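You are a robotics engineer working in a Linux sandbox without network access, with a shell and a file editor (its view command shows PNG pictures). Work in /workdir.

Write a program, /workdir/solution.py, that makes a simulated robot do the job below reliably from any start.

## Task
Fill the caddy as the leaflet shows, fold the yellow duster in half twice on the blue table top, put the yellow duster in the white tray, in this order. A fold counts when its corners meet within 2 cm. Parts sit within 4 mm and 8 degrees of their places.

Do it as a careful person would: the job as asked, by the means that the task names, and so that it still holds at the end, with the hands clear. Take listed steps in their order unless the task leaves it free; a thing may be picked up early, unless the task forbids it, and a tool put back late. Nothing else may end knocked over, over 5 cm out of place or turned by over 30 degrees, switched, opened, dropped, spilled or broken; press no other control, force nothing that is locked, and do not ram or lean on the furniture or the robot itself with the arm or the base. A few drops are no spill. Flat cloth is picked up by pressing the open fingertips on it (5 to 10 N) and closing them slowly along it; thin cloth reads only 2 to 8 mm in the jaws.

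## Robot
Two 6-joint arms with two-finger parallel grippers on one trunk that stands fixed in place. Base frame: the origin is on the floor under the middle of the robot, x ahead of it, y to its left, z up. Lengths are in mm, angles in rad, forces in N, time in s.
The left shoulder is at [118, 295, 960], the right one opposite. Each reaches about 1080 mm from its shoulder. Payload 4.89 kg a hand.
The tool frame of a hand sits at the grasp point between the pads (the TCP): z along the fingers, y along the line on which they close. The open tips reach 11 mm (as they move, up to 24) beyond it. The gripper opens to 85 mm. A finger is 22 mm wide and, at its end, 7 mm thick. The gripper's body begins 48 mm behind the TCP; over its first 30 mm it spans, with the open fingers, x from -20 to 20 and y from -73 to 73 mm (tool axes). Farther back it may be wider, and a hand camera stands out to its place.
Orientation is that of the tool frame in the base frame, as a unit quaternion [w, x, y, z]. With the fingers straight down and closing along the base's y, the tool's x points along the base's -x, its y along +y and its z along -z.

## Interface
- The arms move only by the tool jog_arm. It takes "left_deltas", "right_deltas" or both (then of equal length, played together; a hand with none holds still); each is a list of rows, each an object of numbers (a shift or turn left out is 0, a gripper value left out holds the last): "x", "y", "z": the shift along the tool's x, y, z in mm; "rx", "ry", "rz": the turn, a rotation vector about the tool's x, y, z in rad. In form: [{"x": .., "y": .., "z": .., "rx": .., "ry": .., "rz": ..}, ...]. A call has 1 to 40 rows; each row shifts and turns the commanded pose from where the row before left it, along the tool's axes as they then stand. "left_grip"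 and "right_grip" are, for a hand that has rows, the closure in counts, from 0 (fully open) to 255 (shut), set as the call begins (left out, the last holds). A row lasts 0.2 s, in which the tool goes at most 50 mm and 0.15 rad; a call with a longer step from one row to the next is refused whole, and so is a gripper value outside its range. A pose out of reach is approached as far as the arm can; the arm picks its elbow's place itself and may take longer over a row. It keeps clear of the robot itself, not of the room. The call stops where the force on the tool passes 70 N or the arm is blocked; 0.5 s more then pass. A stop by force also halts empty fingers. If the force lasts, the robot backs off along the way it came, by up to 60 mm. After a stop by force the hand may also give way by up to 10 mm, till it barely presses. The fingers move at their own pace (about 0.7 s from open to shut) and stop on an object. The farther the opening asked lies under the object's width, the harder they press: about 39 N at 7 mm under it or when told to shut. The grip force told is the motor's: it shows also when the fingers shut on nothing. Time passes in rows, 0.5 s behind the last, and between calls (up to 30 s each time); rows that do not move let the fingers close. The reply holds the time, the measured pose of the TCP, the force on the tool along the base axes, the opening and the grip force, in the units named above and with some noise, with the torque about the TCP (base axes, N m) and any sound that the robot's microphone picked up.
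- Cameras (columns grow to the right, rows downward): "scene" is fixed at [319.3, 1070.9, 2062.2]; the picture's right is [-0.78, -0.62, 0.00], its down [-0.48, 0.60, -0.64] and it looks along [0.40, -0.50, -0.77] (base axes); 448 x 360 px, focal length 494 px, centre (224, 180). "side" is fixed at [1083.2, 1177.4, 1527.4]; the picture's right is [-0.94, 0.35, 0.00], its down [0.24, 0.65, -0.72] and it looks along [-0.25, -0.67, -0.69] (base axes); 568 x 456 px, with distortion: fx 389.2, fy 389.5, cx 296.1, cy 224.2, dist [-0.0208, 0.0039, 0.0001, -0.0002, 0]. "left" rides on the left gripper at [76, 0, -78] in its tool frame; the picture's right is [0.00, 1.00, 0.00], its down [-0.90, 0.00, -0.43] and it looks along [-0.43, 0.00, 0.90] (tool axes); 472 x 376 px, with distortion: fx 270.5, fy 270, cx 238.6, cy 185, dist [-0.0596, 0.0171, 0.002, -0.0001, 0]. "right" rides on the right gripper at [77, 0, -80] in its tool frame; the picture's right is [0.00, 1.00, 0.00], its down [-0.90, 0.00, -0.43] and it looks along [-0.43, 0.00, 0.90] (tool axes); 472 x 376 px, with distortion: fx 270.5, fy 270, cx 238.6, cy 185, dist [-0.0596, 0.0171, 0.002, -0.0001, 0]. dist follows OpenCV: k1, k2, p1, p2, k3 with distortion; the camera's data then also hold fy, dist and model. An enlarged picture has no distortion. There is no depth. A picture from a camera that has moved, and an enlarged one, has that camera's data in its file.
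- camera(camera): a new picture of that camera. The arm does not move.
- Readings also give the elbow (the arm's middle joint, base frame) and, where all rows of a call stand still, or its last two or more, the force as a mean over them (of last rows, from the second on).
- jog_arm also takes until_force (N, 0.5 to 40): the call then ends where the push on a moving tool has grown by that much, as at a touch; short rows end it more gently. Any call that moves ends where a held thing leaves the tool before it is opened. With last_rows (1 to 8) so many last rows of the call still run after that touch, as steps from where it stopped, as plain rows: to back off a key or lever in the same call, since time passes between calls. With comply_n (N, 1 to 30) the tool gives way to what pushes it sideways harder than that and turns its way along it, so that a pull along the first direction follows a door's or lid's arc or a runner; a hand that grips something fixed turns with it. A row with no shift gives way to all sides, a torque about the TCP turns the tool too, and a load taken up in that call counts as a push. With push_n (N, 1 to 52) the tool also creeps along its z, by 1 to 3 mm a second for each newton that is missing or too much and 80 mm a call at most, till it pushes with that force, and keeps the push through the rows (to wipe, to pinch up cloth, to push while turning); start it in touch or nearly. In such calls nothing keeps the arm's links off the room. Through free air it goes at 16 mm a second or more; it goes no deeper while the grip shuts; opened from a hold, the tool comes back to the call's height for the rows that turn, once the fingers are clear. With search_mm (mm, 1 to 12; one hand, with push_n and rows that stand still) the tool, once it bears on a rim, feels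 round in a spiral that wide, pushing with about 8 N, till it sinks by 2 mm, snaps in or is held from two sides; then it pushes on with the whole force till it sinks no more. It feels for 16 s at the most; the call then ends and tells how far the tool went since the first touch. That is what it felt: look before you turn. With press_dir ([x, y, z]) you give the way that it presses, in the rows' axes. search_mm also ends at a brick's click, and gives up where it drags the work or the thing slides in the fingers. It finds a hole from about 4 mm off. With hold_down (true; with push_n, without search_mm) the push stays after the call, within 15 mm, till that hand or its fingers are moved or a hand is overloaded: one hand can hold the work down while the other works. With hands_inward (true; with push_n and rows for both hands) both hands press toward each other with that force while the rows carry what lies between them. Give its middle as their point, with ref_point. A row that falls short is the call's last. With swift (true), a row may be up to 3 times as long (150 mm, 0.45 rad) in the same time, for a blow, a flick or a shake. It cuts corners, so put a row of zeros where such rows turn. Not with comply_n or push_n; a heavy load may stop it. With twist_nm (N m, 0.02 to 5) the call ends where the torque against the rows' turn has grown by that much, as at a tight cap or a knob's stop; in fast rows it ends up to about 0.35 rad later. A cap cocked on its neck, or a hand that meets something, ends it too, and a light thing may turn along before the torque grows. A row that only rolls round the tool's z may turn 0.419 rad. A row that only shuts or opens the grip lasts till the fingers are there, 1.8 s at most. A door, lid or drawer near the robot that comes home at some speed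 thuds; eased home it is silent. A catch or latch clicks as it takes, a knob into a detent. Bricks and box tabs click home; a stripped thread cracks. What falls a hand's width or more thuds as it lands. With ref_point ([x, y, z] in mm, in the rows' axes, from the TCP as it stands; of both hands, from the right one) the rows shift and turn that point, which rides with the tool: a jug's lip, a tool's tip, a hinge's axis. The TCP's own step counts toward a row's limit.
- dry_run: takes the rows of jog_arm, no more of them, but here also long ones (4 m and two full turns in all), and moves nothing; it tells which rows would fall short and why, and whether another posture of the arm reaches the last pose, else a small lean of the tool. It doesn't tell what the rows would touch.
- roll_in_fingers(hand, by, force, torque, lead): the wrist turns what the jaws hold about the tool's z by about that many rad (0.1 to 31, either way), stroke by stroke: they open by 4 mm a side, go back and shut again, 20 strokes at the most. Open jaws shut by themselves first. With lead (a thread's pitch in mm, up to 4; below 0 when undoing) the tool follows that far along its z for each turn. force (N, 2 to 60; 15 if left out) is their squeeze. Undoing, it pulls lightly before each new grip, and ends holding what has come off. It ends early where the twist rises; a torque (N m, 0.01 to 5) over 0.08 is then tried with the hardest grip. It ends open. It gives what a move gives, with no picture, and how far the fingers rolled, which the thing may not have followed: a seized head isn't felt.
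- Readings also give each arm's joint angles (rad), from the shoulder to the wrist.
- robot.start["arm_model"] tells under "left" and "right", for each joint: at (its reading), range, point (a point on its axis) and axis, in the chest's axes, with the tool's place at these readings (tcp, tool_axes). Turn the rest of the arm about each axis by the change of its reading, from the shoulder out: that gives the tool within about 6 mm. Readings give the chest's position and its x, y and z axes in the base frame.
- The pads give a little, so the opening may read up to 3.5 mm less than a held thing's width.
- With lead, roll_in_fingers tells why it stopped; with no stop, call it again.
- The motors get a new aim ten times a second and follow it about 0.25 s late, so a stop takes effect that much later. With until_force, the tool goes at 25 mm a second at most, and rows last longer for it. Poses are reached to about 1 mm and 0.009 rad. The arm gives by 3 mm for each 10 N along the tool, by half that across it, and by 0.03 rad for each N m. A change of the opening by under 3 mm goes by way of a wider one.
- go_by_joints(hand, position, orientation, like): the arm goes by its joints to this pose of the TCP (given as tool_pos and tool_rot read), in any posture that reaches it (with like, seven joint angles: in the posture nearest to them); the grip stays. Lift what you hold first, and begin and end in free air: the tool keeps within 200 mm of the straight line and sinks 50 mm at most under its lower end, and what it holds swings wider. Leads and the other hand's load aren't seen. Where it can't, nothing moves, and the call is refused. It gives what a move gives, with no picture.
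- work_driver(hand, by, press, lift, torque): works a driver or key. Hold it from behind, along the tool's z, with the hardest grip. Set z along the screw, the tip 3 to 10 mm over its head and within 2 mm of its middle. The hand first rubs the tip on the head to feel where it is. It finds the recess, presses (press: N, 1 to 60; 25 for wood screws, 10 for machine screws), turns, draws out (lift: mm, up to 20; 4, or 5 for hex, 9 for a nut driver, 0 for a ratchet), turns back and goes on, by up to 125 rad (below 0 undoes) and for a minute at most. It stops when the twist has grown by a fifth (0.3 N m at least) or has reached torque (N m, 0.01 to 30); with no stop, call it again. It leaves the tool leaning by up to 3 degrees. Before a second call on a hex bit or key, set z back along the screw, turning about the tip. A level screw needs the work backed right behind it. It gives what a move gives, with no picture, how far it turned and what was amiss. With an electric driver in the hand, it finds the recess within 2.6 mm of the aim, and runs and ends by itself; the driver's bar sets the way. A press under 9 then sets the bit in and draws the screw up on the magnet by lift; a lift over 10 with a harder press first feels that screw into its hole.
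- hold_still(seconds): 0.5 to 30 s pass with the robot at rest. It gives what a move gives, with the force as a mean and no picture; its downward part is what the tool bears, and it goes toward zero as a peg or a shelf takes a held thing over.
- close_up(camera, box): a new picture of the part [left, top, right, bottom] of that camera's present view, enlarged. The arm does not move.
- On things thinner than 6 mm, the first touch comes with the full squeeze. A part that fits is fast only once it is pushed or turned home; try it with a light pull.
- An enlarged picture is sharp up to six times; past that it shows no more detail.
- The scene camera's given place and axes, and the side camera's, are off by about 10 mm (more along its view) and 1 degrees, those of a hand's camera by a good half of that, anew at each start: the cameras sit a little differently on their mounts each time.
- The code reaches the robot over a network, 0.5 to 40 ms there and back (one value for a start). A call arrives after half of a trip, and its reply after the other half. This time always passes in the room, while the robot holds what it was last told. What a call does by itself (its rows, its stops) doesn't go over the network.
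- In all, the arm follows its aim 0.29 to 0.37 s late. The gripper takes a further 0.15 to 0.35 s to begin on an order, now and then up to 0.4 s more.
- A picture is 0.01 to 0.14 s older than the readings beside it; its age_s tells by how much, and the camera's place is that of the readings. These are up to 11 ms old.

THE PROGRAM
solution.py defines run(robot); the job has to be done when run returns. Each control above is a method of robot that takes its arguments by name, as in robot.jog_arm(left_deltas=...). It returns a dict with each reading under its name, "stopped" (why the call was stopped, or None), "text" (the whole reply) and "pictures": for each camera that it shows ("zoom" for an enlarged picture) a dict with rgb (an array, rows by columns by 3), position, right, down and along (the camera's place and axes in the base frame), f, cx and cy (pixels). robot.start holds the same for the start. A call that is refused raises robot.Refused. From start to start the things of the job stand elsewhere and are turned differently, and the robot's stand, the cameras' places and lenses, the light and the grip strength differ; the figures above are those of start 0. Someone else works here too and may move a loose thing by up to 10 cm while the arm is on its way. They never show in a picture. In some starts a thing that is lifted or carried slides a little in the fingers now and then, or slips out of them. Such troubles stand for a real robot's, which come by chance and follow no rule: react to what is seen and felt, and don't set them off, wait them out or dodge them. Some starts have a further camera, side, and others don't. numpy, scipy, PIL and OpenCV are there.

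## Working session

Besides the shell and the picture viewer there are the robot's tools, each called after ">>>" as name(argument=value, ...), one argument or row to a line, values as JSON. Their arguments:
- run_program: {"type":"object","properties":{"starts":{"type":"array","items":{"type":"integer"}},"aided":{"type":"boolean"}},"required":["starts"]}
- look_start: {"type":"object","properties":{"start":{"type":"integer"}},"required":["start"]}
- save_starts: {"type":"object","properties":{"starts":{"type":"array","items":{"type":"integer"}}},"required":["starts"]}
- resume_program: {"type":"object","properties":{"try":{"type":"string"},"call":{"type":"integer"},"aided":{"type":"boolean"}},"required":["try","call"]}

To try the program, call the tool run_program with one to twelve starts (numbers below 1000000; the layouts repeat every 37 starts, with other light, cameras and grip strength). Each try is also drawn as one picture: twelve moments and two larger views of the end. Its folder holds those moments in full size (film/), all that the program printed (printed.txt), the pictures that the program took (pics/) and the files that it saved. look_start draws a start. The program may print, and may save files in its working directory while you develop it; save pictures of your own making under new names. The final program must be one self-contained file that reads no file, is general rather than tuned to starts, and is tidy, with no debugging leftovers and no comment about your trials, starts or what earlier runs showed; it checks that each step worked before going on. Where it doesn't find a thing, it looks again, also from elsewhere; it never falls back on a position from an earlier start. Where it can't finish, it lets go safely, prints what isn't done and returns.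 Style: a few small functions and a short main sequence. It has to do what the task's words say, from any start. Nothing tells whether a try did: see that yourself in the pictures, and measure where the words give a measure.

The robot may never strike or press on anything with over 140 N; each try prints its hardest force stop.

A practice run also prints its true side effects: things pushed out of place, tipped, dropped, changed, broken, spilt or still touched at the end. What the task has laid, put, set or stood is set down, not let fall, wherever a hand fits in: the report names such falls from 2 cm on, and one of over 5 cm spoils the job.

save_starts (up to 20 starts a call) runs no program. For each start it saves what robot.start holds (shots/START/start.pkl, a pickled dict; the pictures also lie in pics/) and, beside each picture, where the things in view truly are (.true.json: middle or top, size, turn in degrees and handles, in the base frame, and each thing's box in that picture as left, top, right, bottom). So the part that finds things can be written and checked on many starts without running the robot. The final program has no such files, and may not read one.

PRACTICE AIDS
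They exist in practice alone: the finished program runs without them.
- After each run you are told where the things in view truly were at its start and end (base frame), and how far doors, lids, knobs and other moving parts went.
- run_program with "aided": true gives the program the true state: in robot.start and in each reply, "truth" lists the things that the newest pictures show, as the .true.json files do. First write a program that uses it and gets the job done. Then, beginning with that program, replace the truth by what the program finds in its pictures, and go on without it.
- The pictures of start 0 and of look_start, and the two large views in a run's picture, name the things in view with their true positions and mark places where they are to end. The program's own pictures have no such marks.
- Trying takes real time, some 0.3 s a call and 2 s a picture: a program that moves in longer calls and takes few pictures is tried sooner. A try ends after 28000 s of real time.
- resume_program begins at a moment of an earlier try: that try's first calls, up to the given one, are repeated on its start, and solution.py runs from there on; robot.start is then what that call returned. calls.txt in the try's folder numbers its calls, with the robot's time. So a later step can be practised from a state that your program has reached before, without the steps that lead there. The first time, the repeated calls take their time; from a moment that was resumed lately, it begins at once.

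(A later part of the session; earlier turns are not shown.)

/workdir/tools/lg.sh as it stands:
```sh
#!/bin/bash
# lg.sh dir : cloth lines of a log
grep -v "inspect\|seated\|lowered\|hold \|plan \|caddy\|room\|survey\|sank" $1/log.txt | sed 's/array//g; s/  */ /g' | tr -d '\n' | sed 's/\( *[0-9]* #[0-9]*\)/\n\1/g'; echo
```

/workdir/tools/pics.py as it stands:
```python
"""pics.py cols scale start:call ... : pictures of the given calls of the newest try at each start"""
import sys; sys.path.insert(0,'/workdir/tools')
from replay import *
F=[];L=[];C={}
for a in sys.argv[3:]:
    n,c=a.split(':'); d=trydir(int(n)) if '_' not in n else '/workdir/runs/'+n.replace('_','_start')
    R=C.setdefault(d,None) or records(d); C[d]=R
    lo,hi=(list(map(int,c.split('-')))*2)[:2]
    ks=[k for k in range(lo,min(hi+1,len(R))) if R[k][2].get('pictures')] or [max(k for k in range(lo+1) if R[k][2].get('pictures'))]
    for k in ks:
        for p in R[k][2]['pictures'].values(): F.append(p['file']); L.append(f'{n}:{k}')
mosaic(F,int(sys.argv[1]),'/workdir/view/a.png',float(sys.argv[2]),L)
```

>>> run_program(
  starts=[15,7,10,34,20,22,17,6,1,4,9,12],
  aided=true,
)

```text
start 15: the program ran to its end; ended at 350 s after 167 calls; force stops 0; side effects: none; picture: runs/035_start15/film.png
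truly, at the start (base frame, mm): cleaner bottle middle [593.0, 442.0, 779.0], turned -50.0 degrees; oil bottle middle [611.0, 381.0, 779.0], turned -110.0 degrees; graphite tube middle [730.0, 525.0, 794.0], turned -90.0 degrees; wheel gauge middle [678.0, 523.0, 766.0], turned 179.0 degrees; grease pot middle [706.0, 424.0, 766.0], turned 86.0 degrees; abrasive block middle [617.0, 504.0, 765.0], turned -155.0 degrees; wheel brush middle [604.0, 748.0, 758.0], turned -70.0 degrees; yellow duster middle [723.0, 195.0, 758.0], its own corners [[765.0, 220.0, 741.0], [810.0, 153.0, 763.0], [641.0, 191.0, 741.0], [654.0, 284.0, 741.0]], 23% lying open; blue table top top [880.0, 250.0, 740.0], turned -90.0 degrees; white tray inside top [815.0, -98.0, 744.0], turned -80.0 degrees; white tray middle [815.0, -98.0, 751.0], turned -80.0 degrees; small parts board middle [765.0, 520.0, 744.0], turned -90.0 degrees
truly, at the end (base frame, mm): cleaner bottle middle [593.0, 442.0, 779.0], turned -50.0 degrees; oil bottle middle [600.0, 689.0, 779.0], turned -110.0 degrees; graphite tube middle [730.0, 525.0, 794.0], turned -90.0 degrees; wheel gauge middle [678.0, 523.0, 766.0], turned 180.0 degrees; grease pot middle [653.0, 691.0, 757.0], turned 86.0 degrees; abrasive block middle [617.0, 504.0, 765.0], turned -155.0 degrees; wheel brush middle [604.0, 748.0, 758.0], turned -70.0 degrees; yellow duster middle [724.0, 235.0, 746.0], its own corners [[863.0, 354.0, 765.0], [576.0, 209.0, 744.0], [564.0, 201.0, 741.0], [848.0, 339.0, 748.0]], 35% lying open; blue table top top [880.0, 250.0, 740.0], turned -90.0 degrees; white tray inside top [815.0, -98.0, 744.0], turned -80.0 degrees; green t-shirt middle [1049.0, 220.0, 775.0], its own corners (two of the hem, then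 the upper outer ends) [[968.0, 225.0, 742.0], [1044.0, 243.0, 741.0], [1065.0, 122.0, 741.0], [988.0, 293.0, 743.0]], the middle of its top edge [1141.0, 167.0, 742.0], 18% lying open; track care caddy middle [848.0, 520.0, 760.0], turned -90.0 degrees; small parts board middle [765.0, 520.0, 744.0], turned -90.0 degrees

start 7: the program ran to its end; ended at 379 s after 171 calls; force stops 0; side effects: none; picture: runs/035_start7/film.png
truly, at the start (base frame, mm): cleaner bottle middle [730.0, 492.0, 788.0], turned -90.0 degrees; oil bottle middle [720.0, 360.0, 788.0], turned -25.0 degrees; graphite tube middle [730.0, 425.0, 794.0], turned -90.0 degrees; wheel gauge middle [587.0, 400.0, 751.0], turned 139.0 degrees; grease pot middle [815.0, 203.0, 757.0], turned 7.0 degrees; abrasive block middle [730.0, 200.0, 756.0], turned -85.0 degrees; wheel brush middle [661.0, 404.0, 767.0], turned -16.0 degrees; yellow duster middle [723.0, 95.0, 758.0], its own corners [[765.0, 120.0, 741.0], [810.0, 53.0, 763.0], [641.0, 91.0, 741.0], [654.0, 184.0, 741.0]], 23% lying open; blue table top top [880.0, 150.0, 740.0], turned -90.0 degrees; white tray inside top [770.0, -251.0, 744.0], turned -94.0 degrees; small parts board middle [765.0, 420.0, 744.0], turned -90.0 degrees; white tray middle [770.0, -251.0, 751.0], turned -94.0 degrees; track care caddy middle [848.0, 420.0, 760.0], turned -90.0 degrees
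truly, at the end (base frame, mm): cleaner bottle middle [730.0, 492.0, 788.0], turned -90.0 degrees; oil bottle middle [720.0, 360.0, 788.0], turned -25.0 degrees; graphite tube middle [730.0, 425.0, 794.0], turned -90.0 degrees; wheel gauge middle [587.0, 400.0, 751.0], turned 139.0 degrees; grease pot middle [589.0, 584.0, 757.0], turned 7.0 degrees; abrasive block middle [641.0, 585.0, 756.0], turned -85.0 degrees; wheel brush middle [661.0, 404.0, 767.0], turned -16.0 degrees; yellow duster middle [740.0, 113.0, 741.0], its own corners [[898.0, -49.0, 755.0], [578.0, -51.0, 746.0], [571.0, 278.0, 743.0], [888.0, 271.0, 761.0]], 99% lying open; blue table top top [880.0, 150.0, 740.0], turned -90.0 degrees; white tray inside top [770.0, -251.0, 744.0], turned -94.0 degrees; green t-shirt middle [1049.0, 120.0, 775.0], its own corners (two of the hem, then the upper outer ends) [[968.0, 125.0, 742.0], [1044.0, 143.0, 741.0], [1065.0, 22.0, 741.0], [988.0, 193.0, 743.0]], the middle of its top edge [1141.0, 67.0, 742.0], 18% lying open; track care caddy middle [848.0, 420.0, 760.0], turned -90.0 degrees; small parts board middle [765.0, 420.0, 744.0], turned -90.0 degrees

start 10: the program ran to its end; ended at 375 s after 173 calls; force stops 0; side effects: none; picture: runs/035_start10/film.png
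truly, at the start (base frame, mm): cleaner bottle middle [730.0, 592.0, 788.0], turned -90.0 degrees; oil bottle middle [680.0, 435.0, 788.0], turned -23.0 degrees; graphite tube middle [730.0, 525.0, 794.0], turned -90.0 degrees; wheel gauge middle [650.0, 600.0, 766.0], turned -90.0 degrees; grease pot middle [743.0, 311.0, 757.0], turned -134.0 degrees; abrasive block middle [614.0, 362.0, 756.0], turned 76.0 degrees; wheel brush middle [617.0, 460.0, 767.0], turned 89.0 degrees; yellow duster middle [723.0, 195.0, 758.0], its own corners [[765.0, 220.0, 741.0], [810.0, 153.0, 763.0], [641.0, 191.0, 741.0], [654.0, 284.0, 741.0]], 23% lying open; blue table top top [880.0, 250.0, 740.0], turned -90.0 degrees; white tray inside top [829.0, -156.0, 744.0], turned -83.0 degrees
truly, at the end (base frame, mm): cleaner bottle middle [730.0, 592.0, 788.0], turned -90.0 degrees; oil bottle middle [725.0, 388.0, 752.0], turned 75.0 degrees; graphite tube middle [730.0, 525.0, 794.0], turned -90.0 degrees; wheel gauge middle [650.0, 600.0, 766.0], turned -90.0 degrees; grease pot middle [616.0, 693.0, 757.0], turned -134.0 degrees; abrasive block middle [670.0, 694.0, 756.0], turned 76.0 degrees; wheel brush middle [617.0, 460.0, 767.0], turned 89.0 degrees; yellow duster middle [778.0, 220.0, 742.0], its own corners [[621.0, 395.0, 743.0], [609.0, 63.0, 741.0], [930.0, 50.0, 741.0], [943.0, 376.0, 747.0]], 96% lying open; blue table top top [880.0, 250.0, 740.0], turned -90.0 degrees; white tray inside top [829.0, -156.0, 744.0], turned -83.0 degrees; green t-shirt middle [1049.0, 220.0, 775.0], its own corners (two of the hem, then the upper outer ends) [[968.0, 225.0, 742.0], [1044.0, 243.0, 741.0], [1065.0, 122.0, 741.0], [988.0, 293.0, 743.0]], the middle of its top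 edge [1141.0, 167.0, 742.0], 17% lying open; track care caddy middle [848.0, 520.0, 760.0], turned -90.0 degrees; small parts board middle [765.0, 520.0, 744.0], turned -90.0 degrees

start 34: the program ran to its end; ended at 381 s after 187 calls; force stops 0; side effects: none; picture: runs/035_start34/film.png
truly, at the start (base frame, mm): cleaner bottle middle [730.0, 492.0, 788.0], turned -90.0 degrees; oil bottle middle [802.0, 193.0, 779.0], turned -23.0 degrees; graphite tube middle [730.0, 425.0, 794.0], turned -90.0 degrees; wheel gauge middle [738.0, 249.0, 757.0], turned -38.0 degrees; grease pot middle [746.0, 364.0, 766.0], turned 69.0 degrees; abrasive block middle [645.0, 411.0, 765.0], turned -15.0 degrees; wheel brush middle [676.0, 233.0, 758.0], turned 60.0 degrees; yellow duster middle [723.0, 95.0, 758.0], its own corners [[765.0, 120.0, 741.0], [810.0, 53.0, 763.0], [641.0, 91.0, 741.0], [654.0, 184.0, 741.0]], 23% lying open; blue table top top [880.0, 150.0, 740.0], turned -90.0 degrees; white tray inside top [803.0, -287.0, 744.0], turned -82.0 degrees; small parts board middle [765.0, 420.0, 744.0], turned -90.0 degrees; track care caddy middle [848.0, 420.0, 760.0], turned -90.0 degrees
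truly, at the end (base frame, mm): cleaner bottle middle [730.0, 492.0, 788.0], turned -90.0 degrees; oil bottle middle [613.0, 594.0, 779.0], turned -23.0 degrees; graphite tube middle [730.0, 425.0, 794.0], turned -90.0 degrees; wheel gauge middle [722.0, 593.0, 757.0], turned -38.0 degrees; grease pot middle [746.0, 364.0, 766.0], turned 69.0 degrees; abrasive block middle [645.0, 411.0, 765.0], turned -15.0 degrees; wheel brush middle [670.0, 592.0, 758.0], turned 59.0 degrees; yellow duster middle [803.0, 113.0, 742.0], its own corners [[645.0, -53.0, 741.0], [900.0, -51.0, 759.0], [881.0, 274.0, 743.0], [651.0, 278.0, 741.0]], 84% lying open; blue table top top [880.0, 150.0, 740.0], turned -90.0 degrees; white tray inside top [803.0, -287.0, 744.0], turned -82.0 degrees; green t-shirt middle [1049.0, 120.0, 775.0], its own corners (two of the hem, then the upper outer ends) [[968.0, 125.0, 742.0], [1044.0, 143.0, 741.0], [1065.0, 22.0, 741.0], [988.0, 193.0, 743.0]], the middle of its top edge [1141.0, 68.0, 742.0], 17% lying open; track care caddy middle [848.0, 420.0, 760.0], turned -90.0 degrees; small parts board middle [765.0, 420.0, 744.0], turned -90.0 degrees

start 20: the program ran to its end; ended at 410 s after 198 calls; force stops 0; side effects: none; picture: runs/035_start20/film.png
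truly, at the start (base frame, mm): cleaner bottle middle [780.0, 592.0, 788.0], turned -90.0 degrees; oil bottle middle [666.0, 479.0, 788.0], turned 108.0 degrees; graphite tube middle [780.0, 525.0, 794.0], turned -90.0 degrees; wheel gauge middle [772.0, 483.0, 766.0], turned -57.0 degrees; grease pot middle [669.0, 350.0, 757.0], turned 162.0 degrees; abrasive block middle [748.0, 412.0, 765.0], turned -179.0 degrees; wheel brush middle [815.0, 450.0, 767.0], turned 92.0 degrees; yellow duster middle [773.0, 195.0, 758.0], its own corners [[815.0, 220.0, 741.0], [860.0, 153.0, 763.0], [691.0, 191.0, 741.0], [704.0, 284.0, 741.0]], 23% lying open; blue table top top [930.0, 250.0, 740.0], turned -90.0 degrees; white tray inside top [854.0, -81.0, 744.0], turned -119.0 degrees; white tray middle [854.0, -81.0, 751.0], turned -119.0 degrees; track rubber middle [390.0, 870.0, 760.0], turned 15.0 degrees; small parts board middle [815.0, 520.0, 744.0], turned -90.0 degrees
truly, at the end (base frame, mm): cleaner bottle middle [780.0, 592.0, 788.0], turned -90.0 degrees; oil bottle middle [712.0, 456.0, 762.0], turned 55.0 degrees; graphite tube middle [780.0, 525.0, 794.0], turned -90.0 degrees; wheel gauge middle [772.0, 483.0, 766.0], turned -57.0 degrees; grease pot middle [719.0, 688.0, 757.0], turned 162.0 degrees; abrasive block middle [650.0, 685.0, 756.0], turned -172.0 degrees; wheel brush middle [815.0, 450.0, 767.0], turned 92.0 degrees; yellow duster middle [740.0, 227.0, 743.0], its own corners [[664.0, 394.0, 753.0], [663.0, 59.0, 743.0], [662.0, 60.0, 741.0], [666.0, 393.0, 741.0]], 49% lying open; blue table top top [930.0, 250.0, 740.0], turned -90.0 degrees; white tray inside top [884.0, -95.0, 744.0], turned -129.0 degrees; green t-shirt middle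 [1099.0, 220.0, 775.0], its own corners (two of the hem, then the upper outer ends) [[1018.0, 225.0, 742.0], [1094.0, 243.0, 741.0], [1115.0, 122.0, 741.0], [1038.0, 293.0, 743.0]], the middle of its top edge [1191.0, 167.0, 742.0], 18% lying open; small parts board middle [815.0, 520.0, 744.0], turned -90.0 degrees; track care caddy middle [898.0, 520.0, 760.0], turned -90.0 degrees

start 22: the program ran to its end; ended at 376 s after 187 calls; force stops 0; side effects: none; picture: runs/035_start22/film.png
truly, at the start (base frame, mm): cleaner bottle middle [830.0, 542.0, 788.0], turned -90.0 degrees; oil bottle middle [724.0, 366.0, 788.0], turned -9.0 degrees; graphite tube middle [830.0, 475.0, 794.0], turned -90.0 degrees; wheel gauge middle [871.0, 392.0, 766.0], turned -2.0 degrees; grease pot middle [730.0, 429.0, 766.0], turned -8.0 degrees; abrasive block middle [959.0, 297.0, 756.0], turned -47.0 degrees; wheel brush middle [787.0, 475.0, 767.0], turned -90.0 degrees; yellow duster middle [823.0, 145.0, 758.0], its own corners [[865.0, 170.0, 741.0], [910.0, 103.0, 763.0], [741.0, 141.0, 741.0], [754.0, 234.0, 741.0]], 23% lying open; blue table top top [980.0, 200.0, 740.0], turned -90.0 degrees; white tray inside top [906.0, -172.0, 744.0], turned -87.0 degrees; small parts board middle [865.0, 470.0, 744.0], turned -90.0 degrees
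truly, at the end (base frame, mm): cleaner bottle middle [830.0, 542.0, 788.0], turned -90.0 degrees; oil bottle middle [713.0, 639.0, 779.0], turned -9.0 degrees; graphite tube middle [830.0, 475.0, 794.0], turned -90.0 degrees; wheel gauge middle [871.0, 392.0, 766.0], turned -2.0 degrees; grease pot middle [730.0, 429.0, 766.0], turned -8.0 degrees; abrasive block middle [769.0, 639.0, 756.0], turned -47.0 degrees; wheel brush middle [787.0, 475.0, 767.0], turned -90.0 degrees; yellow duster middle [794.0, 164.0, 745.0], its own corners [[719.0, 81.0, 745.0], [722.0, 86.0, 751.0], [729.0, 72.0, 741.0], [720.0, 84.0, 743.0]], 26% lying open; blue table top top [980.0, 200.0, 740.0], turned -90.0 degrees; white tray inside top [906.0, -172.0, 744.0], turned -87.0 degrees; small parts board middle [865.0, 470.0, 744.0], turned -90.0 degrees

start 17: the program ran to its end; ended at 420 s after 211 calls; force stops 0; side effects: none; picture: runs/035_start17/film.png
truly, at the start (base frame, mm): cleaner bottle middle [726.0, -237.0, 788.0], turned -160.0 degrees; oil bottle middle [655.0, -151.0, 752.0], turned 45.0 degrees; graphite tube middle [817.0, -215.0, 794.0], turned -135.0 degrees; wheel gauge middle [822.0, -261.0, 766.0], turned 83.0 degrees; grease pot middle [761.0, -304.0, 766.0], turned 12.0 degrees; abrasive block middle [614.0, -270.0, 756.0], turned 98.0 degrees; wheel brush middle [725.0, -129.0, 764.0], turned 136.0 degrees; yellow duster middle [579.0, -444.0, 758.0], its own corners [[626.0, -456.0, 741.0], [610.0, -535.0, 763.0], [518.0, -388.0, 741.0], [592.0, -332.0, 741.0]], 23% lying open; blue table top top [729.0, -516.0, 740.0], turned -135.0 degrees; white tray inside top [361.0, -677.0, 744.0], turned -129.0 degrees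; white tray middle [361.0, -677.0, 751.0], turned -129.0 degrees
truly, at the end (base frame, mm): cleaner bottle middle [726.0, -237.0, 788.0], turned -160.0 degrees; oil bottle middle [655.0, -151.0, 752.0], turned 45.0 degrees; graphite tube middle [817.0, -215.0, 794.0], turned -135.0 degrees; wheel gauge middle [822.0, -261.0, 766.0], turned 83.0 degrees; grease pot middle [671.0, -808.0, 757.0], turned 12.0 degrees; abrasive block middle [629.0, -849.0, 756.0], turned 98.0 degrees; wheel brush middle [725.0, -129.0, 764.0], turned 136.0 degrees; yellow duster middle [609.0, -446.0, 741.0], its own corners [[607.0, -680.0, 753.0], [381.0, -450.0, 742.0], [606.0, -208.0, 741.0], [835.0, -446.0, 745.0]], 98% lying open; blue table top top [729.0, -516.0, 740.0], turned -135.0 degrees; white tray inside top [361.0, -677.0, 744.0], turned -129.0 degrees; green t-shirt middle [827.0, -656.0, 775.0], its own corners (two of the hem, then the upper outer ends) [[773.0, -596.0, 742.0], [840.0, -637.0, 741.0], [769.0, -738.0, 741.0], [836.0, -562.0, 743.0]], the middle of its top edge [855.0, -759.0, 742.0], 18% lying open; track care caddy middle [897.0, -302.0, 760.0], turned -135.0 degrees; small parts board middle [838.0, -244.0, 744.0], turned -135.0 degrees

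start 6: the program ran to its end; ended at 273 s after 155 calls; force stops 0; side effects: none; picture: runs/035_start6/film.png
truly, at the start (base frame, mm): cleaner bottle middle [900.0, -203.0, 788.0], turned -135.0 degrees; oil bottle middle [791.0, -444.0, 779.0], turned 134.0 degrees; graphite tube middle [852.0, -251.0, 794.0], turned -135.0 degrees; wheel gauge middle [679.0, -229.0, 751.0], turned -119.0 degrees; grease pot middle [821.0, -313.0, 766.0], turned 53.0 degrees; abrasive block middle [791.0, -185.0, 765.0], turned -135.0 degrees; wheel brush middle [755.0, -232.0, 767.0], turned 135.0 degrees; yellow duster middle [614.0, -480.0, 758.0], its own corners [[661.0, -491.0, 741.0], [646.0, -570.0, 763.0], [553.0, -424.0, 741.0], [628.0, -368.0, 741.0]], 23% lying open; blue table top top [764.0, -551.0, 740.0], turned -135.0 degrees; white tray inside top [416.0, -746.0, 744.0], turned -168.0 degrees; white tray middle [416.0, -746.0, 751.0], turned -168.0 degrees; model shunter middle [633.0, 654.0, 794.0], turned -45.0 degrees; open wagon middle [763.0, 524.0, 785.0], turned -45.0 degrees
truly, at the end (base frame, mm): cleaner bottle middle [899.0, -203.0, 788.0], turned -135.0 degrees; oil bottle middle [709.0, -842.0, 779.0], turned 133.0 degrees; graphite tube middle [852.0, -251.0, 794.0], turned -135.0 degrees; wheel gauge middle [659.0, -885.0, 751.0], turned -119.0 degrees; grease pot middle [821.0, -313.0, 766.0], turned 53.0 degrees; abrasive block middle [791.0, -185.0, 765.0], turned -135.0 degrees; wheel brush middle [755.0, -232.0, 767.0], turned 135.0 degrees; yellow duster middle [670.0, -571.0, 746.0], its own corners [[648.0, -686.0, 755.0], [450.0, -519.0, 747.0], [658.0, -675.0, 768.0], [832.0, -496.0, 768.0]],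 41% lying open; blue table top top [764.0, -551.0, 740.0], turned -135.0 degrees; white tray inside top [416.0, -746.0, 744.0], turned -168.0 degrees; green t-shirt middle [862.0, -692.0, 775.0], its own corners (two of the hem, then the upper outer ends) [[808.0, -632.0, 742.0], [875.0, -672.0, 741.0], [804.0, -773.0, 741.0], [871.0, -597.0, 743.0]], the middle of its top edge [890.0, -794.0, 742.0], 18% lying open; model shunter middle [633.0, 654.0, 794.0], turned -45.0 degrees

start 1: the program ran to its end; ended at 165 s after 97 calls; force stops 0; side effects: none; picture: runs/035_start1/film.png
truly, at the start (base frame, mm): cleaner bottle middle [719.0, -377.0, 779.0], turned -168.0 degrees; oil bottle middle [728.0, -165.0, 788.0], turned -165.0 degrees; graphite tube middle [817.0, -215.0, 794.0], turned -135.0 degrees; wheel gauge middle [733.0, -87.0, 757.0], turned 148.0 degrees; grease pot middle [629.0, -376.0, 757.0], turned 149.0 degrees; abrasive block middle [767.0, -199.0, 765.0], turned 14.0 degrees; wheel brush middle [684.0, -144.0, 758.0], turned -137.0 degrees; yellow duster middle [577.0, -444.0, 758.0], its own corners [[626.0, -456.0, 741.0], [610.0, -534.0, 763.0], [519.0, -391.0, 741.0], [575.0, -326.0, 741.0]], 24% lying open; blue table top top [729.0, -516.0, 740.0], turned -135.0 degrees; white tray inside top [339.0, -697.0, 744.0], turned -130.0 degrees; model shunter middle [597.0, 690.0, 794.0], turned -45.0 degrees; open wagon middle [728.0, 559.0, 785.0], turned -45.0 degrees; white tray middle [339.0, -697.0, 751.0], turned -130.0 degrees; track rubber middle [785.0, 304.0, 760.0], turned -30.0 degrees
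truly, at the end (base frame, mm): cleaner bottle middle [676.0, -816.0, 779.0], turned -168.0 degrees; oil bottle middle [728.0, -165.0, 788.0], turned -165.0 degrees; graphite tube middle [817.0, -215.0, 794.0], turned -135.0 degrees; wheel gauge middle [733.0, -87.0, 757.0], turned 148.0 degrees; grease pot middle [645.0, -854.0, 762.0], turned 142.0 degrees; abrasive block middle [767.0, -199.0, 765.0], turned 14.0 degrees; wheel brush middle [684.0, -144.0, 758.0], turned -137.0 degrees; yellow duster middle [594.0, -786.0, 756.0], its own corners [[617.0, -638.0, 749.0], [668.0, -743.0, 756.0], [498.0, -754.0, 741.0], [654.0, -866.0, 741.0]], 23% lying open; blue table top top [729.0, -516.0, 740.0], turned -135.0 degrees; white tray inside top [339.0, -697.0, 744.0], turned -130.0 degrees; model shunter middle [597.0, 690.0, 794.0], turned -45.0 degrees; green t-shirt middle [827.0, -656.0, 775.0], its own corners (two of the hem, then the upper outer ends) [[773.0, -596.0, 742.0], [840.0, -637.0, 741.0], [769.0, -738.0, 741.0], [836.0, -562.0, 743.0]], the middle of its top edge [855.0, -759.0, 742.0], 18% lying open; white tray middle [339.0, -697.0, 751.0], turned -130.0 degrees; open wagon middle [728.0, 559.0, 785.0], turned -45.0 degrees

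start 4: the program ran to its end; ended at 430 s after 211 calls; force stops 0; side effects: none; picture: runs/035_start4/film.png
truly, at the start (base frame, mm): cleaner bottle middle [829.0, -203.0, 788.0], turned -135.0 degrees; oil bottle middle [666.0, -340.0, 779.0], turned -28.0 degrees; graphite tube middle [781.0, -251.0, 794.0], turned -135.0 degrees; wheel gauge middle [689.0, -267.0, 766.0], turned 101.0 degrees; grease pot middle [731.0, -324.0, 766.0], turned 30.0 degrees; abrasive block middle [690.0, -208.0, 765.0], turned -123.0 degrees; wheel brush middle [586.0, -367.0, 758.0], turned 179.0 degrees; yellow duster middle [544.0, -480.0, 758.0], its own corners [[591.0, -491.0, 741.0], [575.0, -570.0, 763.0], [487.0, -424.0, 741.0], [556.0, -366.0, 741.0]], 23% lying open; blue table top top [693.0, -551.0, 740.0], turned -135.0 degrees; white tray inside top [307.0, -776.0, 744.0], turned -153.0 degrees; white tray middle [307.0, -776.0, 751.0], turned -153.0 degrees; green t-shirt middle [791.0, -692.0, 775.0], its own corners (two of the hem, then the upper outer ends) [[738.0, -632.0, 742.0], [804.0, -672.0, 741.0], [734.0, -773.0, 741.0], [800.0, -597.0, 743.0]], the middle of its top edge [820.0, -794.0, 742.0], 18% lying open; track rubber middle [749.0, 269.0, 760.0], turned -30.0 degrees
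truly, at the end (base frame, mm): cleaner bottle middle [829.0, -203.0, 788.0], turned -135.0 degrees; oil bottle middle [637.0, -842.0, 779.0], turned -28.0 degrees; graphite tube middle [781.0, -251.0, 794.0], turned -135.0 degrees; wheel gauge middle [689.0, -267.0, 766.0], turned 101.0 degrees; grease pot middle [731.0, -324.0, 766.0], turned 30.0 degrees; abrasive block middle [690.0, -208.0, 765.0], turned -123.0 degrees; wheel brush middle [594.0, -884.0, 758.0], turned 179.0 degrees; yellow duster middle [622.0, -514.0, 743.0], its own corners [[744.0, -444.0, 744.0], [663.0, -296.0, 741.0], [398.0, -489.0, 745.0], [600.0, -695.0, 764.0]], 79% lying open; blue table top top [693.0, -551.0, 740.0], turned -135.0 degrees; white tray inside top [307.0, -776.0, 744.0], turned -153.0 degrees; green t-shirt middle [791.0, -692.0, 775.0], its own corners (two of the hem, then the upper outer ends) [[738.0, -632.0, 742.0], [804.0, -672.0, 741.0], [734.0, -773.0, 741.0], [801.0, -597.0, 743.0]], the middle of its top edge [820.0, -794.0, 742.0], 18% lying open; track care caddy middle [861.0, -338.0, 760.0], turned -135.0 degrees; small parts board middle [803.0, -279.0, 744.0], turned -135.0 degrees

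start 9: the program ran to its end; ended at 429 s after 217 calls; force stops 0; side effects: none; picture: runs/035_start9/film.png
truly, at the start (base frame, mm): cleaner bottle middle [829.0, -203.0, 788.0], turned -135.0 degrees; oil bottle middle [634.0, -322.0, 752.0], turned 128.0 degrees; graphite tube middle [781.0, -251.0, 794.0], turned -135.0 degrees; wheel gauge middle [782.0, -58.0, 757.0], turned -10.0 degrees; grease pot middle [541.0, -328.0, 757.0], turned -76.0 degrees; abrasive block middle [657.0, -374.0, 756.0], turned 62.0 degrees; wheel brush middle [717.0, -240.0, 767.0], turned 105.0 degrees; yellow duster middle [543.0, -480.0, 758.0], its own corners [[591.0, -491.0, 741.0], [575.0, -570.0, 763.0], [483.0, -424.0, 741.0], [557.0, -368.0, 741.0]], 23% lying open; blue table top top [693.0, -551.0, 740.0], turned -135.0 degrees; white tray inside top [364.0, -770.0, 744.0], turned -143.0 degrees; white tray middle [364.0, -770.0, 751.0], turned -143.0 degrees; green t-shirt middle [791.0, -692.0, 775.0], its own corners (two of the hem, then the upper outer ends) [[738.0, -632.0, 742.0], [804.0, -672.0, 741.0], [734.0, -773.0, 741.0], [800.0, -597.0, 743.0]], the middle of its top edge [820.0, -794.0, 742.0], 18% lying open
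truly, at the end (base frame, mm): cleaner bottle middle [829.0, -203.0, 788.0], turned -135.0 degrees; oil bottle middle [825.0, -528.0, 752.0], turned -44.0 degrees; graphite tube middle [781.0, -251.0, 794.0], turned -135.0 degrees; wheel gauge middle [782.0, -58.0, 757.0], turned -10.0 degrees; grease pot middle [641.0, -840.0, 757.0], turned -80.0 degrees; abrasive block middle [593.0, -884.0, 756.0], turned 62.0 degrees; wheel brush middle [717.0, -240.0, 767.0], turned 105.0 degrees; yellow duster middle [582.0, -478.0, 741.0], its own corners [[571.0, -709.0, 753.0], [358.0, -467.0, 753.0], [589.0, -244.0, 747.0], [786.0, -478.0, 766.0]], 99% lying open; blue table top top [693.0, -551.0, 740.0], turned -135.0 degrees; white tray inside top [364.0, -770.0, 744.0], turned -143.0 degrees; green t-shirt middle [791.0, -692.0, 775.0], its own corners (two of the hem, then the upper outer ends) [[738.0, -632.0, 742.0], [804.0, -672.0, 741.0], [734.0, -773.0, 741.0], [800.0, -597.0, 743.0]], the middle of its top edge [819.0, -794.0, 742.0], 17% lying open; track care caddy middle [861.0, -338.0, 760.0], turned -135.0 degrees; small parts board middle [803.0, -279.0, 744.0], turned -135.0 degrees

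start 12: the program ran to its end; ended at 273 s after 136 calls; force stops 0; side effects: none; picture: runs/035_start12/film.png
truly, at the start (base frame, mm): cleaner bottle middle [829.0, -203.0, 788.0], turned -135.0 degrees; oil bottle middle [613.0, -336.0, 779.0], turned -123.0 degrees; graphite tube middle [781.0, -251.0, 794.0], turned -135.0 degrees; wheel gauge middle [709.0, -254.0, 766.0], turned 164.0 degrees; grease pot middle [671.0, -184.0, 763.0], turned -140.0 degrees; abrasive block middle [685.0, -370.0, 750.0], turned 168.0 degrees; wheel brush middle [541.0, -330.0, 758.0], turned 31.0 degrees; yellow duster middle [543.0, -480.0, 758.0], its own corners [[591.0, -491.0, 741.0], [575.0, -570.0, 763.0], [483.0, -424.0, 741.0], [557.0, -368.0, 741.0]], 23% lying open; blue table top top [693.0, -551.0, 740.0], turned -135.0 degrees; white tray inside top [419.0, -744.0, 744.0], turned -127.0 degrees; white tray middle [419.0, -744.0, 751.0], turned -127.0 degrees; green t-shirt middle [791.0, -692.0, 775.0], its own corners (two of the hem, then the upper outer ends) [[738.0, -632.0, 742.0], [804.0, -672.0, 741.0], [734.0, -773.0, 741.0], [800.0, -597.0, 743.0]], the middle of its top edge [820.0, -794.0, 742.0], 18% lying open
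truly, at the end (base frame, mm): cleaner bottle middle [829.0, -203.0, 788.0], turned -135.0 degrees; oil bottle middle [636.0, -842.0, 779.0], turned -122.0 degrees; graphite tube middle [781.0, -251.0, 794.0], turned -135.0 degrees; wheel gauge middle [709.0, -254.0, 766.0], turned 164.0 degrees; grease pot middle [671.0, -184.0, 763.0], turned -140.0 degrees; abrasive block middle [554.0, -927.0, 750.0], turned 168.0 degrees; wheel brush middle [593.0, -882.0, 758.0], turned 31.0 degrees; yellow duster middle [578.0, -562.0, 745.0], its own corners [[570.0, -722.0, 741.0], [373.0, -504.0, 741.0], [593.0, -705.0, 747.0], [757.0, -515.0, 764.0]], 47% lying open; blue table top top [693.0, -551.0, 740.0], turned -135.0 degrees; white tray inside top [407.0, -751.0, 744.0], turned -130.0 degrees; white tray middle [407.0, -751.0, 751.0], turned -130.0 degrees
```

```bash
cd /workdir; for s in 15 7 10 34 20 22 17 6 1 4 9 12; do echo "== $s"; bash tools/lg.sh runs/035_start$s | grep -v "moved\|end, cpu\|^$" | sed 's/lay_as_//; s/^ *[0-9]* #/#/; s/lean.*//' | cut -c1-130; done
```

```text
== 15
#0 variant 0 ['roll1.6'] 25
#52 SEE 0.24 [168. 216.] rag 56 [-103,-33,1 -60,-101,23 -228,-60,1 -213,33,1]
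#53 way triangle lr [-207,21 -63,-91] [24,107 -262,-179] 
#61 w 2.3/35 2.0/34
#64 span 404
#75 SEE 0.49 [236. 431.] rag 156 TRI [-278,111,2 -254,-198,27 -254,113,4 35,104,8]
#76 way sheet lr [-276,83 -252,-191] [60,94 60,-156] 
#85 w 2.1/34 1.7/34
#88 span 232
#100 SEE 0.74 [280. 336.] rag 63 [22,100,12 65,-122,9 -265,-111,1 -246,118,15] [269 226 330 230]
#101 way sheet lr [-257,112 -261,-128] [60,105 60,-177] 
#109 w 2.3/34 2.1/34
#112 span 223
#123 SEE 0.98 [332. 333.] rag 13 F0 [-293,103,1 -285,-230,7 46,-223,1 31,87,3] [324 332 331 311]
#124 way fold lr [-129,78 -122,-201] [-125,102 -125,-174] 
#132 w 3.8/8 2.6/34
#144 SEE 0.48 [165. 339.] rag 18 [-262,125,1 -256,-205,4 -243,-215,3 -252,111,6] GAPS 16 17
#145 way triangle lr [-251,115 -119,-191] [24,107 -262,-179] 
#153 w 2.4/34 3.4/35
#156 span 315
#167 SEE 0.35 [150. 357.] rag 21 [-3,99,25 -292,-40,4 -305,-48,1 -18,84,8] GAPS 14 27
== 7
#0 variant 1 ['tilt'] 25
#52 SEE 0.24 [168. 217.] rag 55 [-98,-28,0 -55,-97,22 -223,-54,0 -207,39,0]
#53 way triangle lr [-200,25 -57,-88] [24,107 -262,-179] 
#61 w 2.3/32 2.2/33
#64 span 405
#75 SEE 0.49 [236. 430.] rag 154 TRI [-281,114,0 -261,-195,11 -248,121,4 34,111,0]
#76 way sheet lr [-275,82 -256,-184] [60,94 60,-166] 
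#85 w 2.2/9 8.2/33
#88 span 260
#100 SEE 0.89 [303. 337.] rag 17 [43,113,21 46,-153,5 -289,-126,0 -254,133,21] [298 266 335 262]
#101 way sheet lr [-269,-142 12,-156] [60,105 60,-177] 
#109 w 2.8/5 2.4/32
#112 span 282
#124 SEE 0.89 [295. 334.] rag 8 [-242,-219,0 6,-193,11 -4,123,2 -252,106,7] [326 250 316 248]
#125 way sheet lr [18,98 36,-180] [60,105 60,-177] 
#133 w 2.6/14 3.1/32
#136 span 282
#148 SEE 0.87 [299. 333.] rag 12 [-243,-211,0 12,-187,6 18,126,7 -243,115,7] [326 256 313 261]
#149 way sheet lr [-236,99 -233,-188] [60,105 60,-177] 
#157 w 2.1/32 2.6/33
#160 span 282
#171 SEE 1.01 [334. 336.] rag 7 F0 [30,-201,14 -290,-194,5 -287,135,2 30,119,20] [320 320 329 318]
== 10
#0 variant 10 ['roll2.4'] 25
#52 SEE 0.24 [168. 216.] rag 55 [-111,-34,2 -66,-101,24 -235,-63,2 -222,30,2]
#53 way triangle lr [-214,17 -68,-92] [24,103 -262,-183] 
#61 w 2.7/7 1.9/19
#64 span 405
#75 SEE 0.51 [243. 430.] rag 153 TRI [-277,113,3 -251,-204,20 -247,114,5 41,103,2]
#76 way sheet lr [-273,81 -248,-194] [60,90 60,-160] 
#85 w 2.9/5 2.0/19
#88 span 260
#100 SEE 0.88 [315. 351.] rag 22 [26,113,13 37,-173,30 -250,-209,3 -243,113,23] [269 287 291 323]
#101 way sheet lr [-251,107 -244,-185] [60,101 60,-181] 
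#109 w 2.3/19 2.4/19
#112 span 282
#123 SEE 1.01 [335. 369.] rag 31 [-289,130,2 -287,-203,2 31,-205,16 37,121,7] [326 333 318 326]
#124 way sheet lr [30,94 25,-178] [60,101 60,-181] 
#133 w 3.0/20 2.7/19
#136 span 256
#148 SEE 0.99 [334. 360.] rag 23 [-253,141,2 -270,-191,2 56,-206,4 65,114,12] [319 332 326 320]
#149 way sheet lr [56,95 37,-182] [60,101 60,-181] 
#158 w 2.6/20 7.7/13
#161 span 281
#173 SEE 0.99 [328. 360.] rag 23 [-255,141,4 -267,-191,2 54,-204,2 67,122,8] [323 332 321 326]
== 34
#0 variant 7 ['tilt roll1.6'] 90
#59 SEE 0.24 [168. 217.] rag 55 [-109,-33,1 -64,-100,23 -233,-62,1 -220,31,1]
#60 way triangle lr [-215,17 -69,-91] [24,103 -262,-183] 
#68 w 2.7/24 2.1/24
#71 span 405
#82 SEE 0.49 [236. 435.] rag 155 TRI [-278,108,2 -256,-200,27 -261,104,8 42,97,1]
#83 way sheet lr [-276,76 -254,-196] [60,90 60,-160] 
#92 w 2.9/6 2.3/25
#95 span 234
#107 SEE 0.77 [282. 333.] rag 52 [41,101,16 62,-144,6 -264,-122,1 -266,113,16] [307 246 327 235]
#108 way sheet lr [25,93 -256,105] [60,101 60,-181] 
#120 !! the fingers took [2.4, 0.1] mm of the duster
#135 SEE 0.81 [287. 336.] rag 27 [64,106,6 64,-143,2 -264,-109,1 -246,114,17] [310 249 331 224]
#136 way sheet lr [31,105 -248,123] [60,101 60,-181] 
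#148 !! the fingers took [2.4, 0.0] mm of the duster
#163 SEE 0.84 [289. 340.] rag 25 [66,124,15 65,-138,1 -263,-92,1 -238,131,18] [304 262 332 225]
#164 way sheet lr [-249,-119 28,-134] [60,101 60,-181] 
#172 w 3.1/24 2.3/24
#175 span 282
#187 SEE 0.87 [296. 336.] rag 8 [-230,-206,1 25,-205,19 7,121,3 -223,125,1] [331 256 326 230]
== 20
#0 variant 3 ['tilt roll1.6'] 25
#52 SEE 0.24 [168. 217.] rag 55 [-110,-24,1 -65,-91,23 -234,-53,1 -221,40,1]
#53 way triangle lr [-214,26 -68,-83] [24,123 -262,-163] 
#61 w 2.4/38 2.1/38
#64 span 404
#75 SEE 0.50 [314. 318.] rag 214 TRI [-278,136,1 -254,-168,24 -253,138,4 37,125,10]
#76 way sheet lr [-274,105 -250,-163] [-20,110 -20,-140] 
#85 w 2.1/38 2.2/39
#88 span 233
#95 way slide l [-85,-20] [-5,-20] 
#110 SEE 0.88 [290. 338.] rag 14 [41,138,20 43,-107,1 -294,-97,1 -271,141,12] [312 246 337 239]
#111 way sheet lr [14,-128 -271,-128] [-20,121 -20,-161] 
#119 w 2.5/38 2.6/38
#122 span 281
#129 way slide l [-85,-20] [-5,-20] 
#144 SEE 0.85 [287. 339.] rag 12 [-223,160,5 0,143,1 -10,-187,1 -232,-159,13] [319 224 330 224]
#145 way sheet lr [-214,136 -229,-146] [-20,121 -20,-161] 
#153 w 2.7/39 1.8/38
#156 span 283
#162 way slide l [-85,-20] [-5,-20] 
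#177 SEE 1.03 [337. 338.] rag 10 F0 [32,148,13 -299,143,2 -296,-187,1 30,-175,9] [323 331 330 326]
#178 way fold lr [14,-21 -275,-23] [-125,123 -125,-163] 
#186 w 2.2/16 3.6/11
#198 SEE 0.49 [167. 336.] rag 5 [-261,150,13 -262,-185,3 -263,-184,1 -259,149,1] GAPS 2 12
== 22
#0 variant 6 ['roll2.4'] 90
#52 SEE 0.24 [170. 217.] rag 55 [-110,-27,1 -65,-94,23 -234,-56,1 -221,37,1]
#53 way triangle lr [-214,26 -66,-84] [24,115 -262,-171] 
#61 w 2.7/20 1.9/20
#64 span 404
#75 SEE 0.52 [312. 329.] rag 214 TRI [-284,130,1 -261,-168,29 -255,121,4 45,122,1]
#76 way sheet lr [-281,101 -255,-165] [-20,102 -20,-148] 
#85 w 2.5/2 3.2/20
#88 span 226
#95 way slide l [-150,-28] [-70,-28] 
#110 SEE 0.81 [286. 335.] rag 11 [38,127,12 55,-144,1 -255,-174,2 -275,92,19] [315 272 311 267]
#111 way sheet lr [15,112 -267,88] [-20,113 -20,-169] 
#120 w 1.7/20 1.7/21
#123 span 280
#130 way slide l [-150,-28] [-70,-28] 
#145 SEE 1.01 [334. 335.] rag 9 F0 [40,143,13 -285,136,1 -281,-196,1 50,-179,3] [322 325 332 331]
#146 way fold lr [-121,117 -116,-168] [-125,113 -125,-169] 
#154 w 2.8/3 2.4/21
#166 SEE 0.51 [168. 337.] rag 5 F1 [-261,138,1 -259,136,3 -263,-198,11 -261,-192,9] GAPS 3 6
#167 way fold lr [-123,-29 -242,-29] [-125,30 -125,-86] 
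#175 w 4.5/20 5.1/13
#187 SEE 0.26 [168. 174.] rag 9 F2 [-256,-116,5 -253,-111,11 -246,-125,1 -255,-113,3] SPREAD 18
== 17
#0 variant 2 ['roll2.4'] 25
#52 SEE 0.24 [168. 217.] rag 55 [-109,-34,1 -65,-101,23 -234,-62,1 -221,30,1]
#53 way triangle rl [-69,-92 -215,17] [24,-183 -262,103] 
#61 w 1.9/37 2.1/37
#64 span 405
#75 SEE 0.51 [319. 319.] rag 214 TRI [-273,-200,1 29,-188,24 -271,-169,4 -265,124,1]
#76 way sheet rl [-274,-168 -259,105] [-65,-170 -65,80] 
#85 w 2.6/37 2.9/37
#88 span 232
#95 way slide r [-130,-40] [-5,-40] 
#110 SEE 0.50 [306. 326.] rag 209 TRI [68,-197,6 -254,-202,17 72,-166,1 12,94,29]
#111 way sheet rl [37,-199 -240,-200] [-65,-170 -65,80] 
#120 w 2.7/10 2.8/38
#123 span 230
#129 way slide r [-130,-40] [-5,-40] 
#144 SEE 0.88 [290. 338.] rag 9 [35,-210,11 41,52,8 -290,43,3 -286,-196,9] [322 262 332 239]
#145 way sheet rl [20,62 -266,67] [-65,-181 -65,101] 
#153 w 3.0/37 9.6/32
#156 span 281
#163 way slide r [-130,-40] [-5,-40] 
#178 SEE 0.90 [298. 336.] rag 9 [-251,-216,7 26,-201,21 2,128,3 -253,106,9] [322 278 330 256]
#179 way sheet rl [-239,-196 -248,90] [-65,-181 -65,101] 
#187 w 2.2/37 2.8/10
#190 span 281
#196 way slide r [-130,-40] [-5,-40] 
#211 SEE 1.02 [335. 336.] rag 11 F0 [35,-206,13 -287,-202,2 -299,128,1 32,121,5] [327 323 330 330]
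== 6
#0 variant 11 ['tilt roll1.6'] 25
#52 SEE 0.24 [168. 216.] rag 57 [-111,-34,1 -65,-101,23 -234,-63,1 -221,30,1]
#53 way triangle rl [-68,-92 -214,17] [24,-187 -262,99] 
#61 w 1.8/24 2.1/24
#64 span 405
#75 SEE 0.47 [233. 430.] rag 157 TRI [-271,-200,1 42,-179,21 -282,-185,3 -246,86,1]
#76 way sheet rl [-271,-169 -277,79] [-125,-174 -125,76] 
#85 w 4.2/24 3.2/25
#88 span 205
#95 way slide r [-190,-44] [-5,-44] 
#110 SEE 0.40 [199. 404.] rag 131 [18,-181,15 -240,-203,7 17,-166,28 14,83,28]
#110 !! the hands cannot get to the duster
#125 SEE 0.40 [198. 403.] rag 131 [18,-181,15 -240,-203,7 17,-166,28 14,83,28]
#125 !! the hands cannot get to the duster
#140 SEE 0.40 [199. 404.] rag 131 [18,-181,15 -240,-203,7 17,-166,28 14,83,28]
#140 !! the hands cannot get to the duster
#155 SEE 0.40 [199. 403.] rag 132 [18,-181,15 -240,-203,7 17,-166,28 14,83,28]
== 1
#0 variant 5 ['tilt'] 90
#52 SEE 0.20 [167. 207.] rag 73 [4,-164,9 114,-204,16 0,-331,1 190,-302,1]
#52 !! the hands cannot get to the duster
#67 SEE 0.20 [167. 206.] rag 74 [4,-164,9 114,-204,16 0,-331,1 190,-302,1]
#67 !! the hands cannot get to the duster
#82 SEE 0.20 [166. 206.] rag 76 [4,-164,9 114,-204,16 0,-331,1 190,-302,1]
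#82 !! the hands cannot get to the duster
#97 SEE 0.21 [169. 221.] rag 77 [4,-164,9 114,-204,16 0,-331,1 190,-302,1]
#97 !! the hands cannot get to the duster
== 4
#0 variant 8 ['roll1.6'] 25
#52 SEE 0.24 [167. 217.] rag 59 [-110,-33,1 -66,-100,23 -231,-59,1 -223,31,1]
#53 way triangle rl [-68,-92 -215,18] [24,-179 -262,107] 
#61 w 2.0/23 2.2/23
#64 span 405
#75 SEE 0.48 [233. 436.] rag 154 TRI [-265,-193,1 35,-179,28 -283,-181,2 -252,123,4]
#76 way sheet rl [-279,-151 -267,96] [-80,-166 -80,84] 
#85 w 3.1/24 3.0/23
#88 span 206
#94 way slide r [-145,-36] [-5,-36] 
#109 SEE 0.46 [238. 408.] rag 152 TRI [49,-182,28 -252,-193,3 80,-184,8 28,92,29]
#110 way sheet rl [27,-190 -232,-187] [-80,-166 -80,84] 
#119 w 5.9/1 7.6/18
#122 span 221
#128 way slide r [-145,-36] [-5,-36] 
#143 SEE 0.47 [234. 401.] rag 27 TRI [66,-192,8 52,85,31 52,-204,11 -252,-152,7]
#144 way sheet rl [24,-202 -223,-162] [-80,-166 -80,84] 
#153 w 2.3/24 3.4/23
#156 span 213
#162 way slide r [-145,-36] [-5,-36] 
#177 SEE 0.76 [287. 336.] rag 7 [-226,-44,6 -273,-161,1 54,-183,16 36,85,27] [293 126 328 269]
#178 way sheet rl [42,81 -238,41] [-80,-177 -80,105] 
#186 w 3.3/24 8.9/16
#189 span 281
#196 way slide r [-145,-36] [-5,-36] 
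#211 SEE 0.82 [298. 334.] rag 13 [-35,108,4 -197,156,1 -248,-168,5 40,-171,24] [290 169 328 289]
== 9
#0 variant 9 ['tilt'] 25
#49 stop: stopped in row 3 (right hand): the held thing left the tool; the commanded pose is now the measured one
#58 SEE 0.24 [167. 217.] rag 57 [-110,-34,1 -66,-101,23 -234,-63,1 -221,29,1]
#59 way triangle rl [-69,-92 -214,17] [24,-183 -262,103] 
#67 w 2.5/29 1.9/29
#70 span 404
#81 SEE 0.49 [241. 440.] rag 155 TRI [-270,-199,1 44,-172,22 -278,-176,4 -270,127,4]
#82 way sheet rl [-275,-148 -261,111] [-80,-170 -80,90] 
#91 w 3.8/4 3.8/29
#94 span 218
#100 way slide r [-145,-40] [-5,-40] 
#115 SEE 0.48 [241. 408.] rag 143 TRI [38,-211,1 -269,-140,2 54,-191,15 58,101,17]
#116 way sheet rl [8,-203 -249,-139] [-80,-170 -80,90] 
#125 w 2.5/13 3.4/30
#128 span 227
#135 way slide r [-145,-40] [-5,-40] 
#150 SEE 0.89 [291. 337.] rag 7 [54,-195,9 32,72,20 -282,53,3 -274,-196,6] [328 268 315 249]
#151 way sheet rl [26,80 -260,75] [-80,-181 -80,101] 
#159 w 3.3/29 3.4/29
#162 span 281
#169 way slide r [-145,-40] [-5,-40] 
#184 SEE 0.90 [296. 340.] rag 6 [-241,-221,6 27,-187,21 14,125,13 -252,106,7] [327 271 312 267]
#185 way sheet rl [-227,-198 -242,86] [-80,-181 -80,101] 
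#193 w 2.3/29 2.3/29
#196 span 282
#202 way slide r [-145,-40] [-5,-40] 
#217 SEE 1.02 [336. 336.] rag 19 [30,-202,13 -292,-181,13 -286,140,7 19,113,26] [316 322 321 306]
== 12
#0 variant 4 ['roll1.6'] 90
#59 SEE 0.24 [168. 216.] rag 56 [-110,-33,1 -66,-101,23 -234,-62,1 -221,30,1]
#60 way triangle rl [-68,-92 -214,17] [24,-175 -262,111] 
#68 w 2.5/23 2.0/22
#71 span 404
#82 SEE 0.49 [237. 432.] rag 154 TRI [-269,-188,1 42,-164,21 -280,-160,3 -260,134,3]
#83 way sheet rl [-275,-132 -255,115] [-80,-162 -80,88] 
#92 w 5.9/2 4.1/23
#95 span 209
#101 way slide r [-210,-32] [-70,-32] 
#116 SEE 0.46 [238. 395.] rag 142 TRI [45,-203,1 -267,-158,4 59,-176,14 30,73,24]
#117 way sheet rl [15,-200 -249,-157] [-80,-162 -80,88] 
#130 !! the fingers took [0.1, 1.2] mm of the duster
#136 mm of the dusterDuring handling of the above exception, another exception occurred:Traceback (most recent call last): File "s
```

```bash
cd /workdir
grep -h "moved white" runs/035_start*/log.txt | head; python3 tools/pics.py 4 0.8 035_15:100 035_15:123 035_15:144 035_7:100 035_20:177 035_20:198 035_22:110 035_22:145 035_22:166 035_22:187 035_17:211 035_9:217
```

```text
  254 #124   moved white tray inside [-10.  -5.   0.] None
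  254 #124   moved white tray [-10.  -5.   0.] 0
  259 #124   moved white tray inside [ 30. -14.   0.] None
  259 #124   moved white tray [ 30. -14.   0.] 0
```

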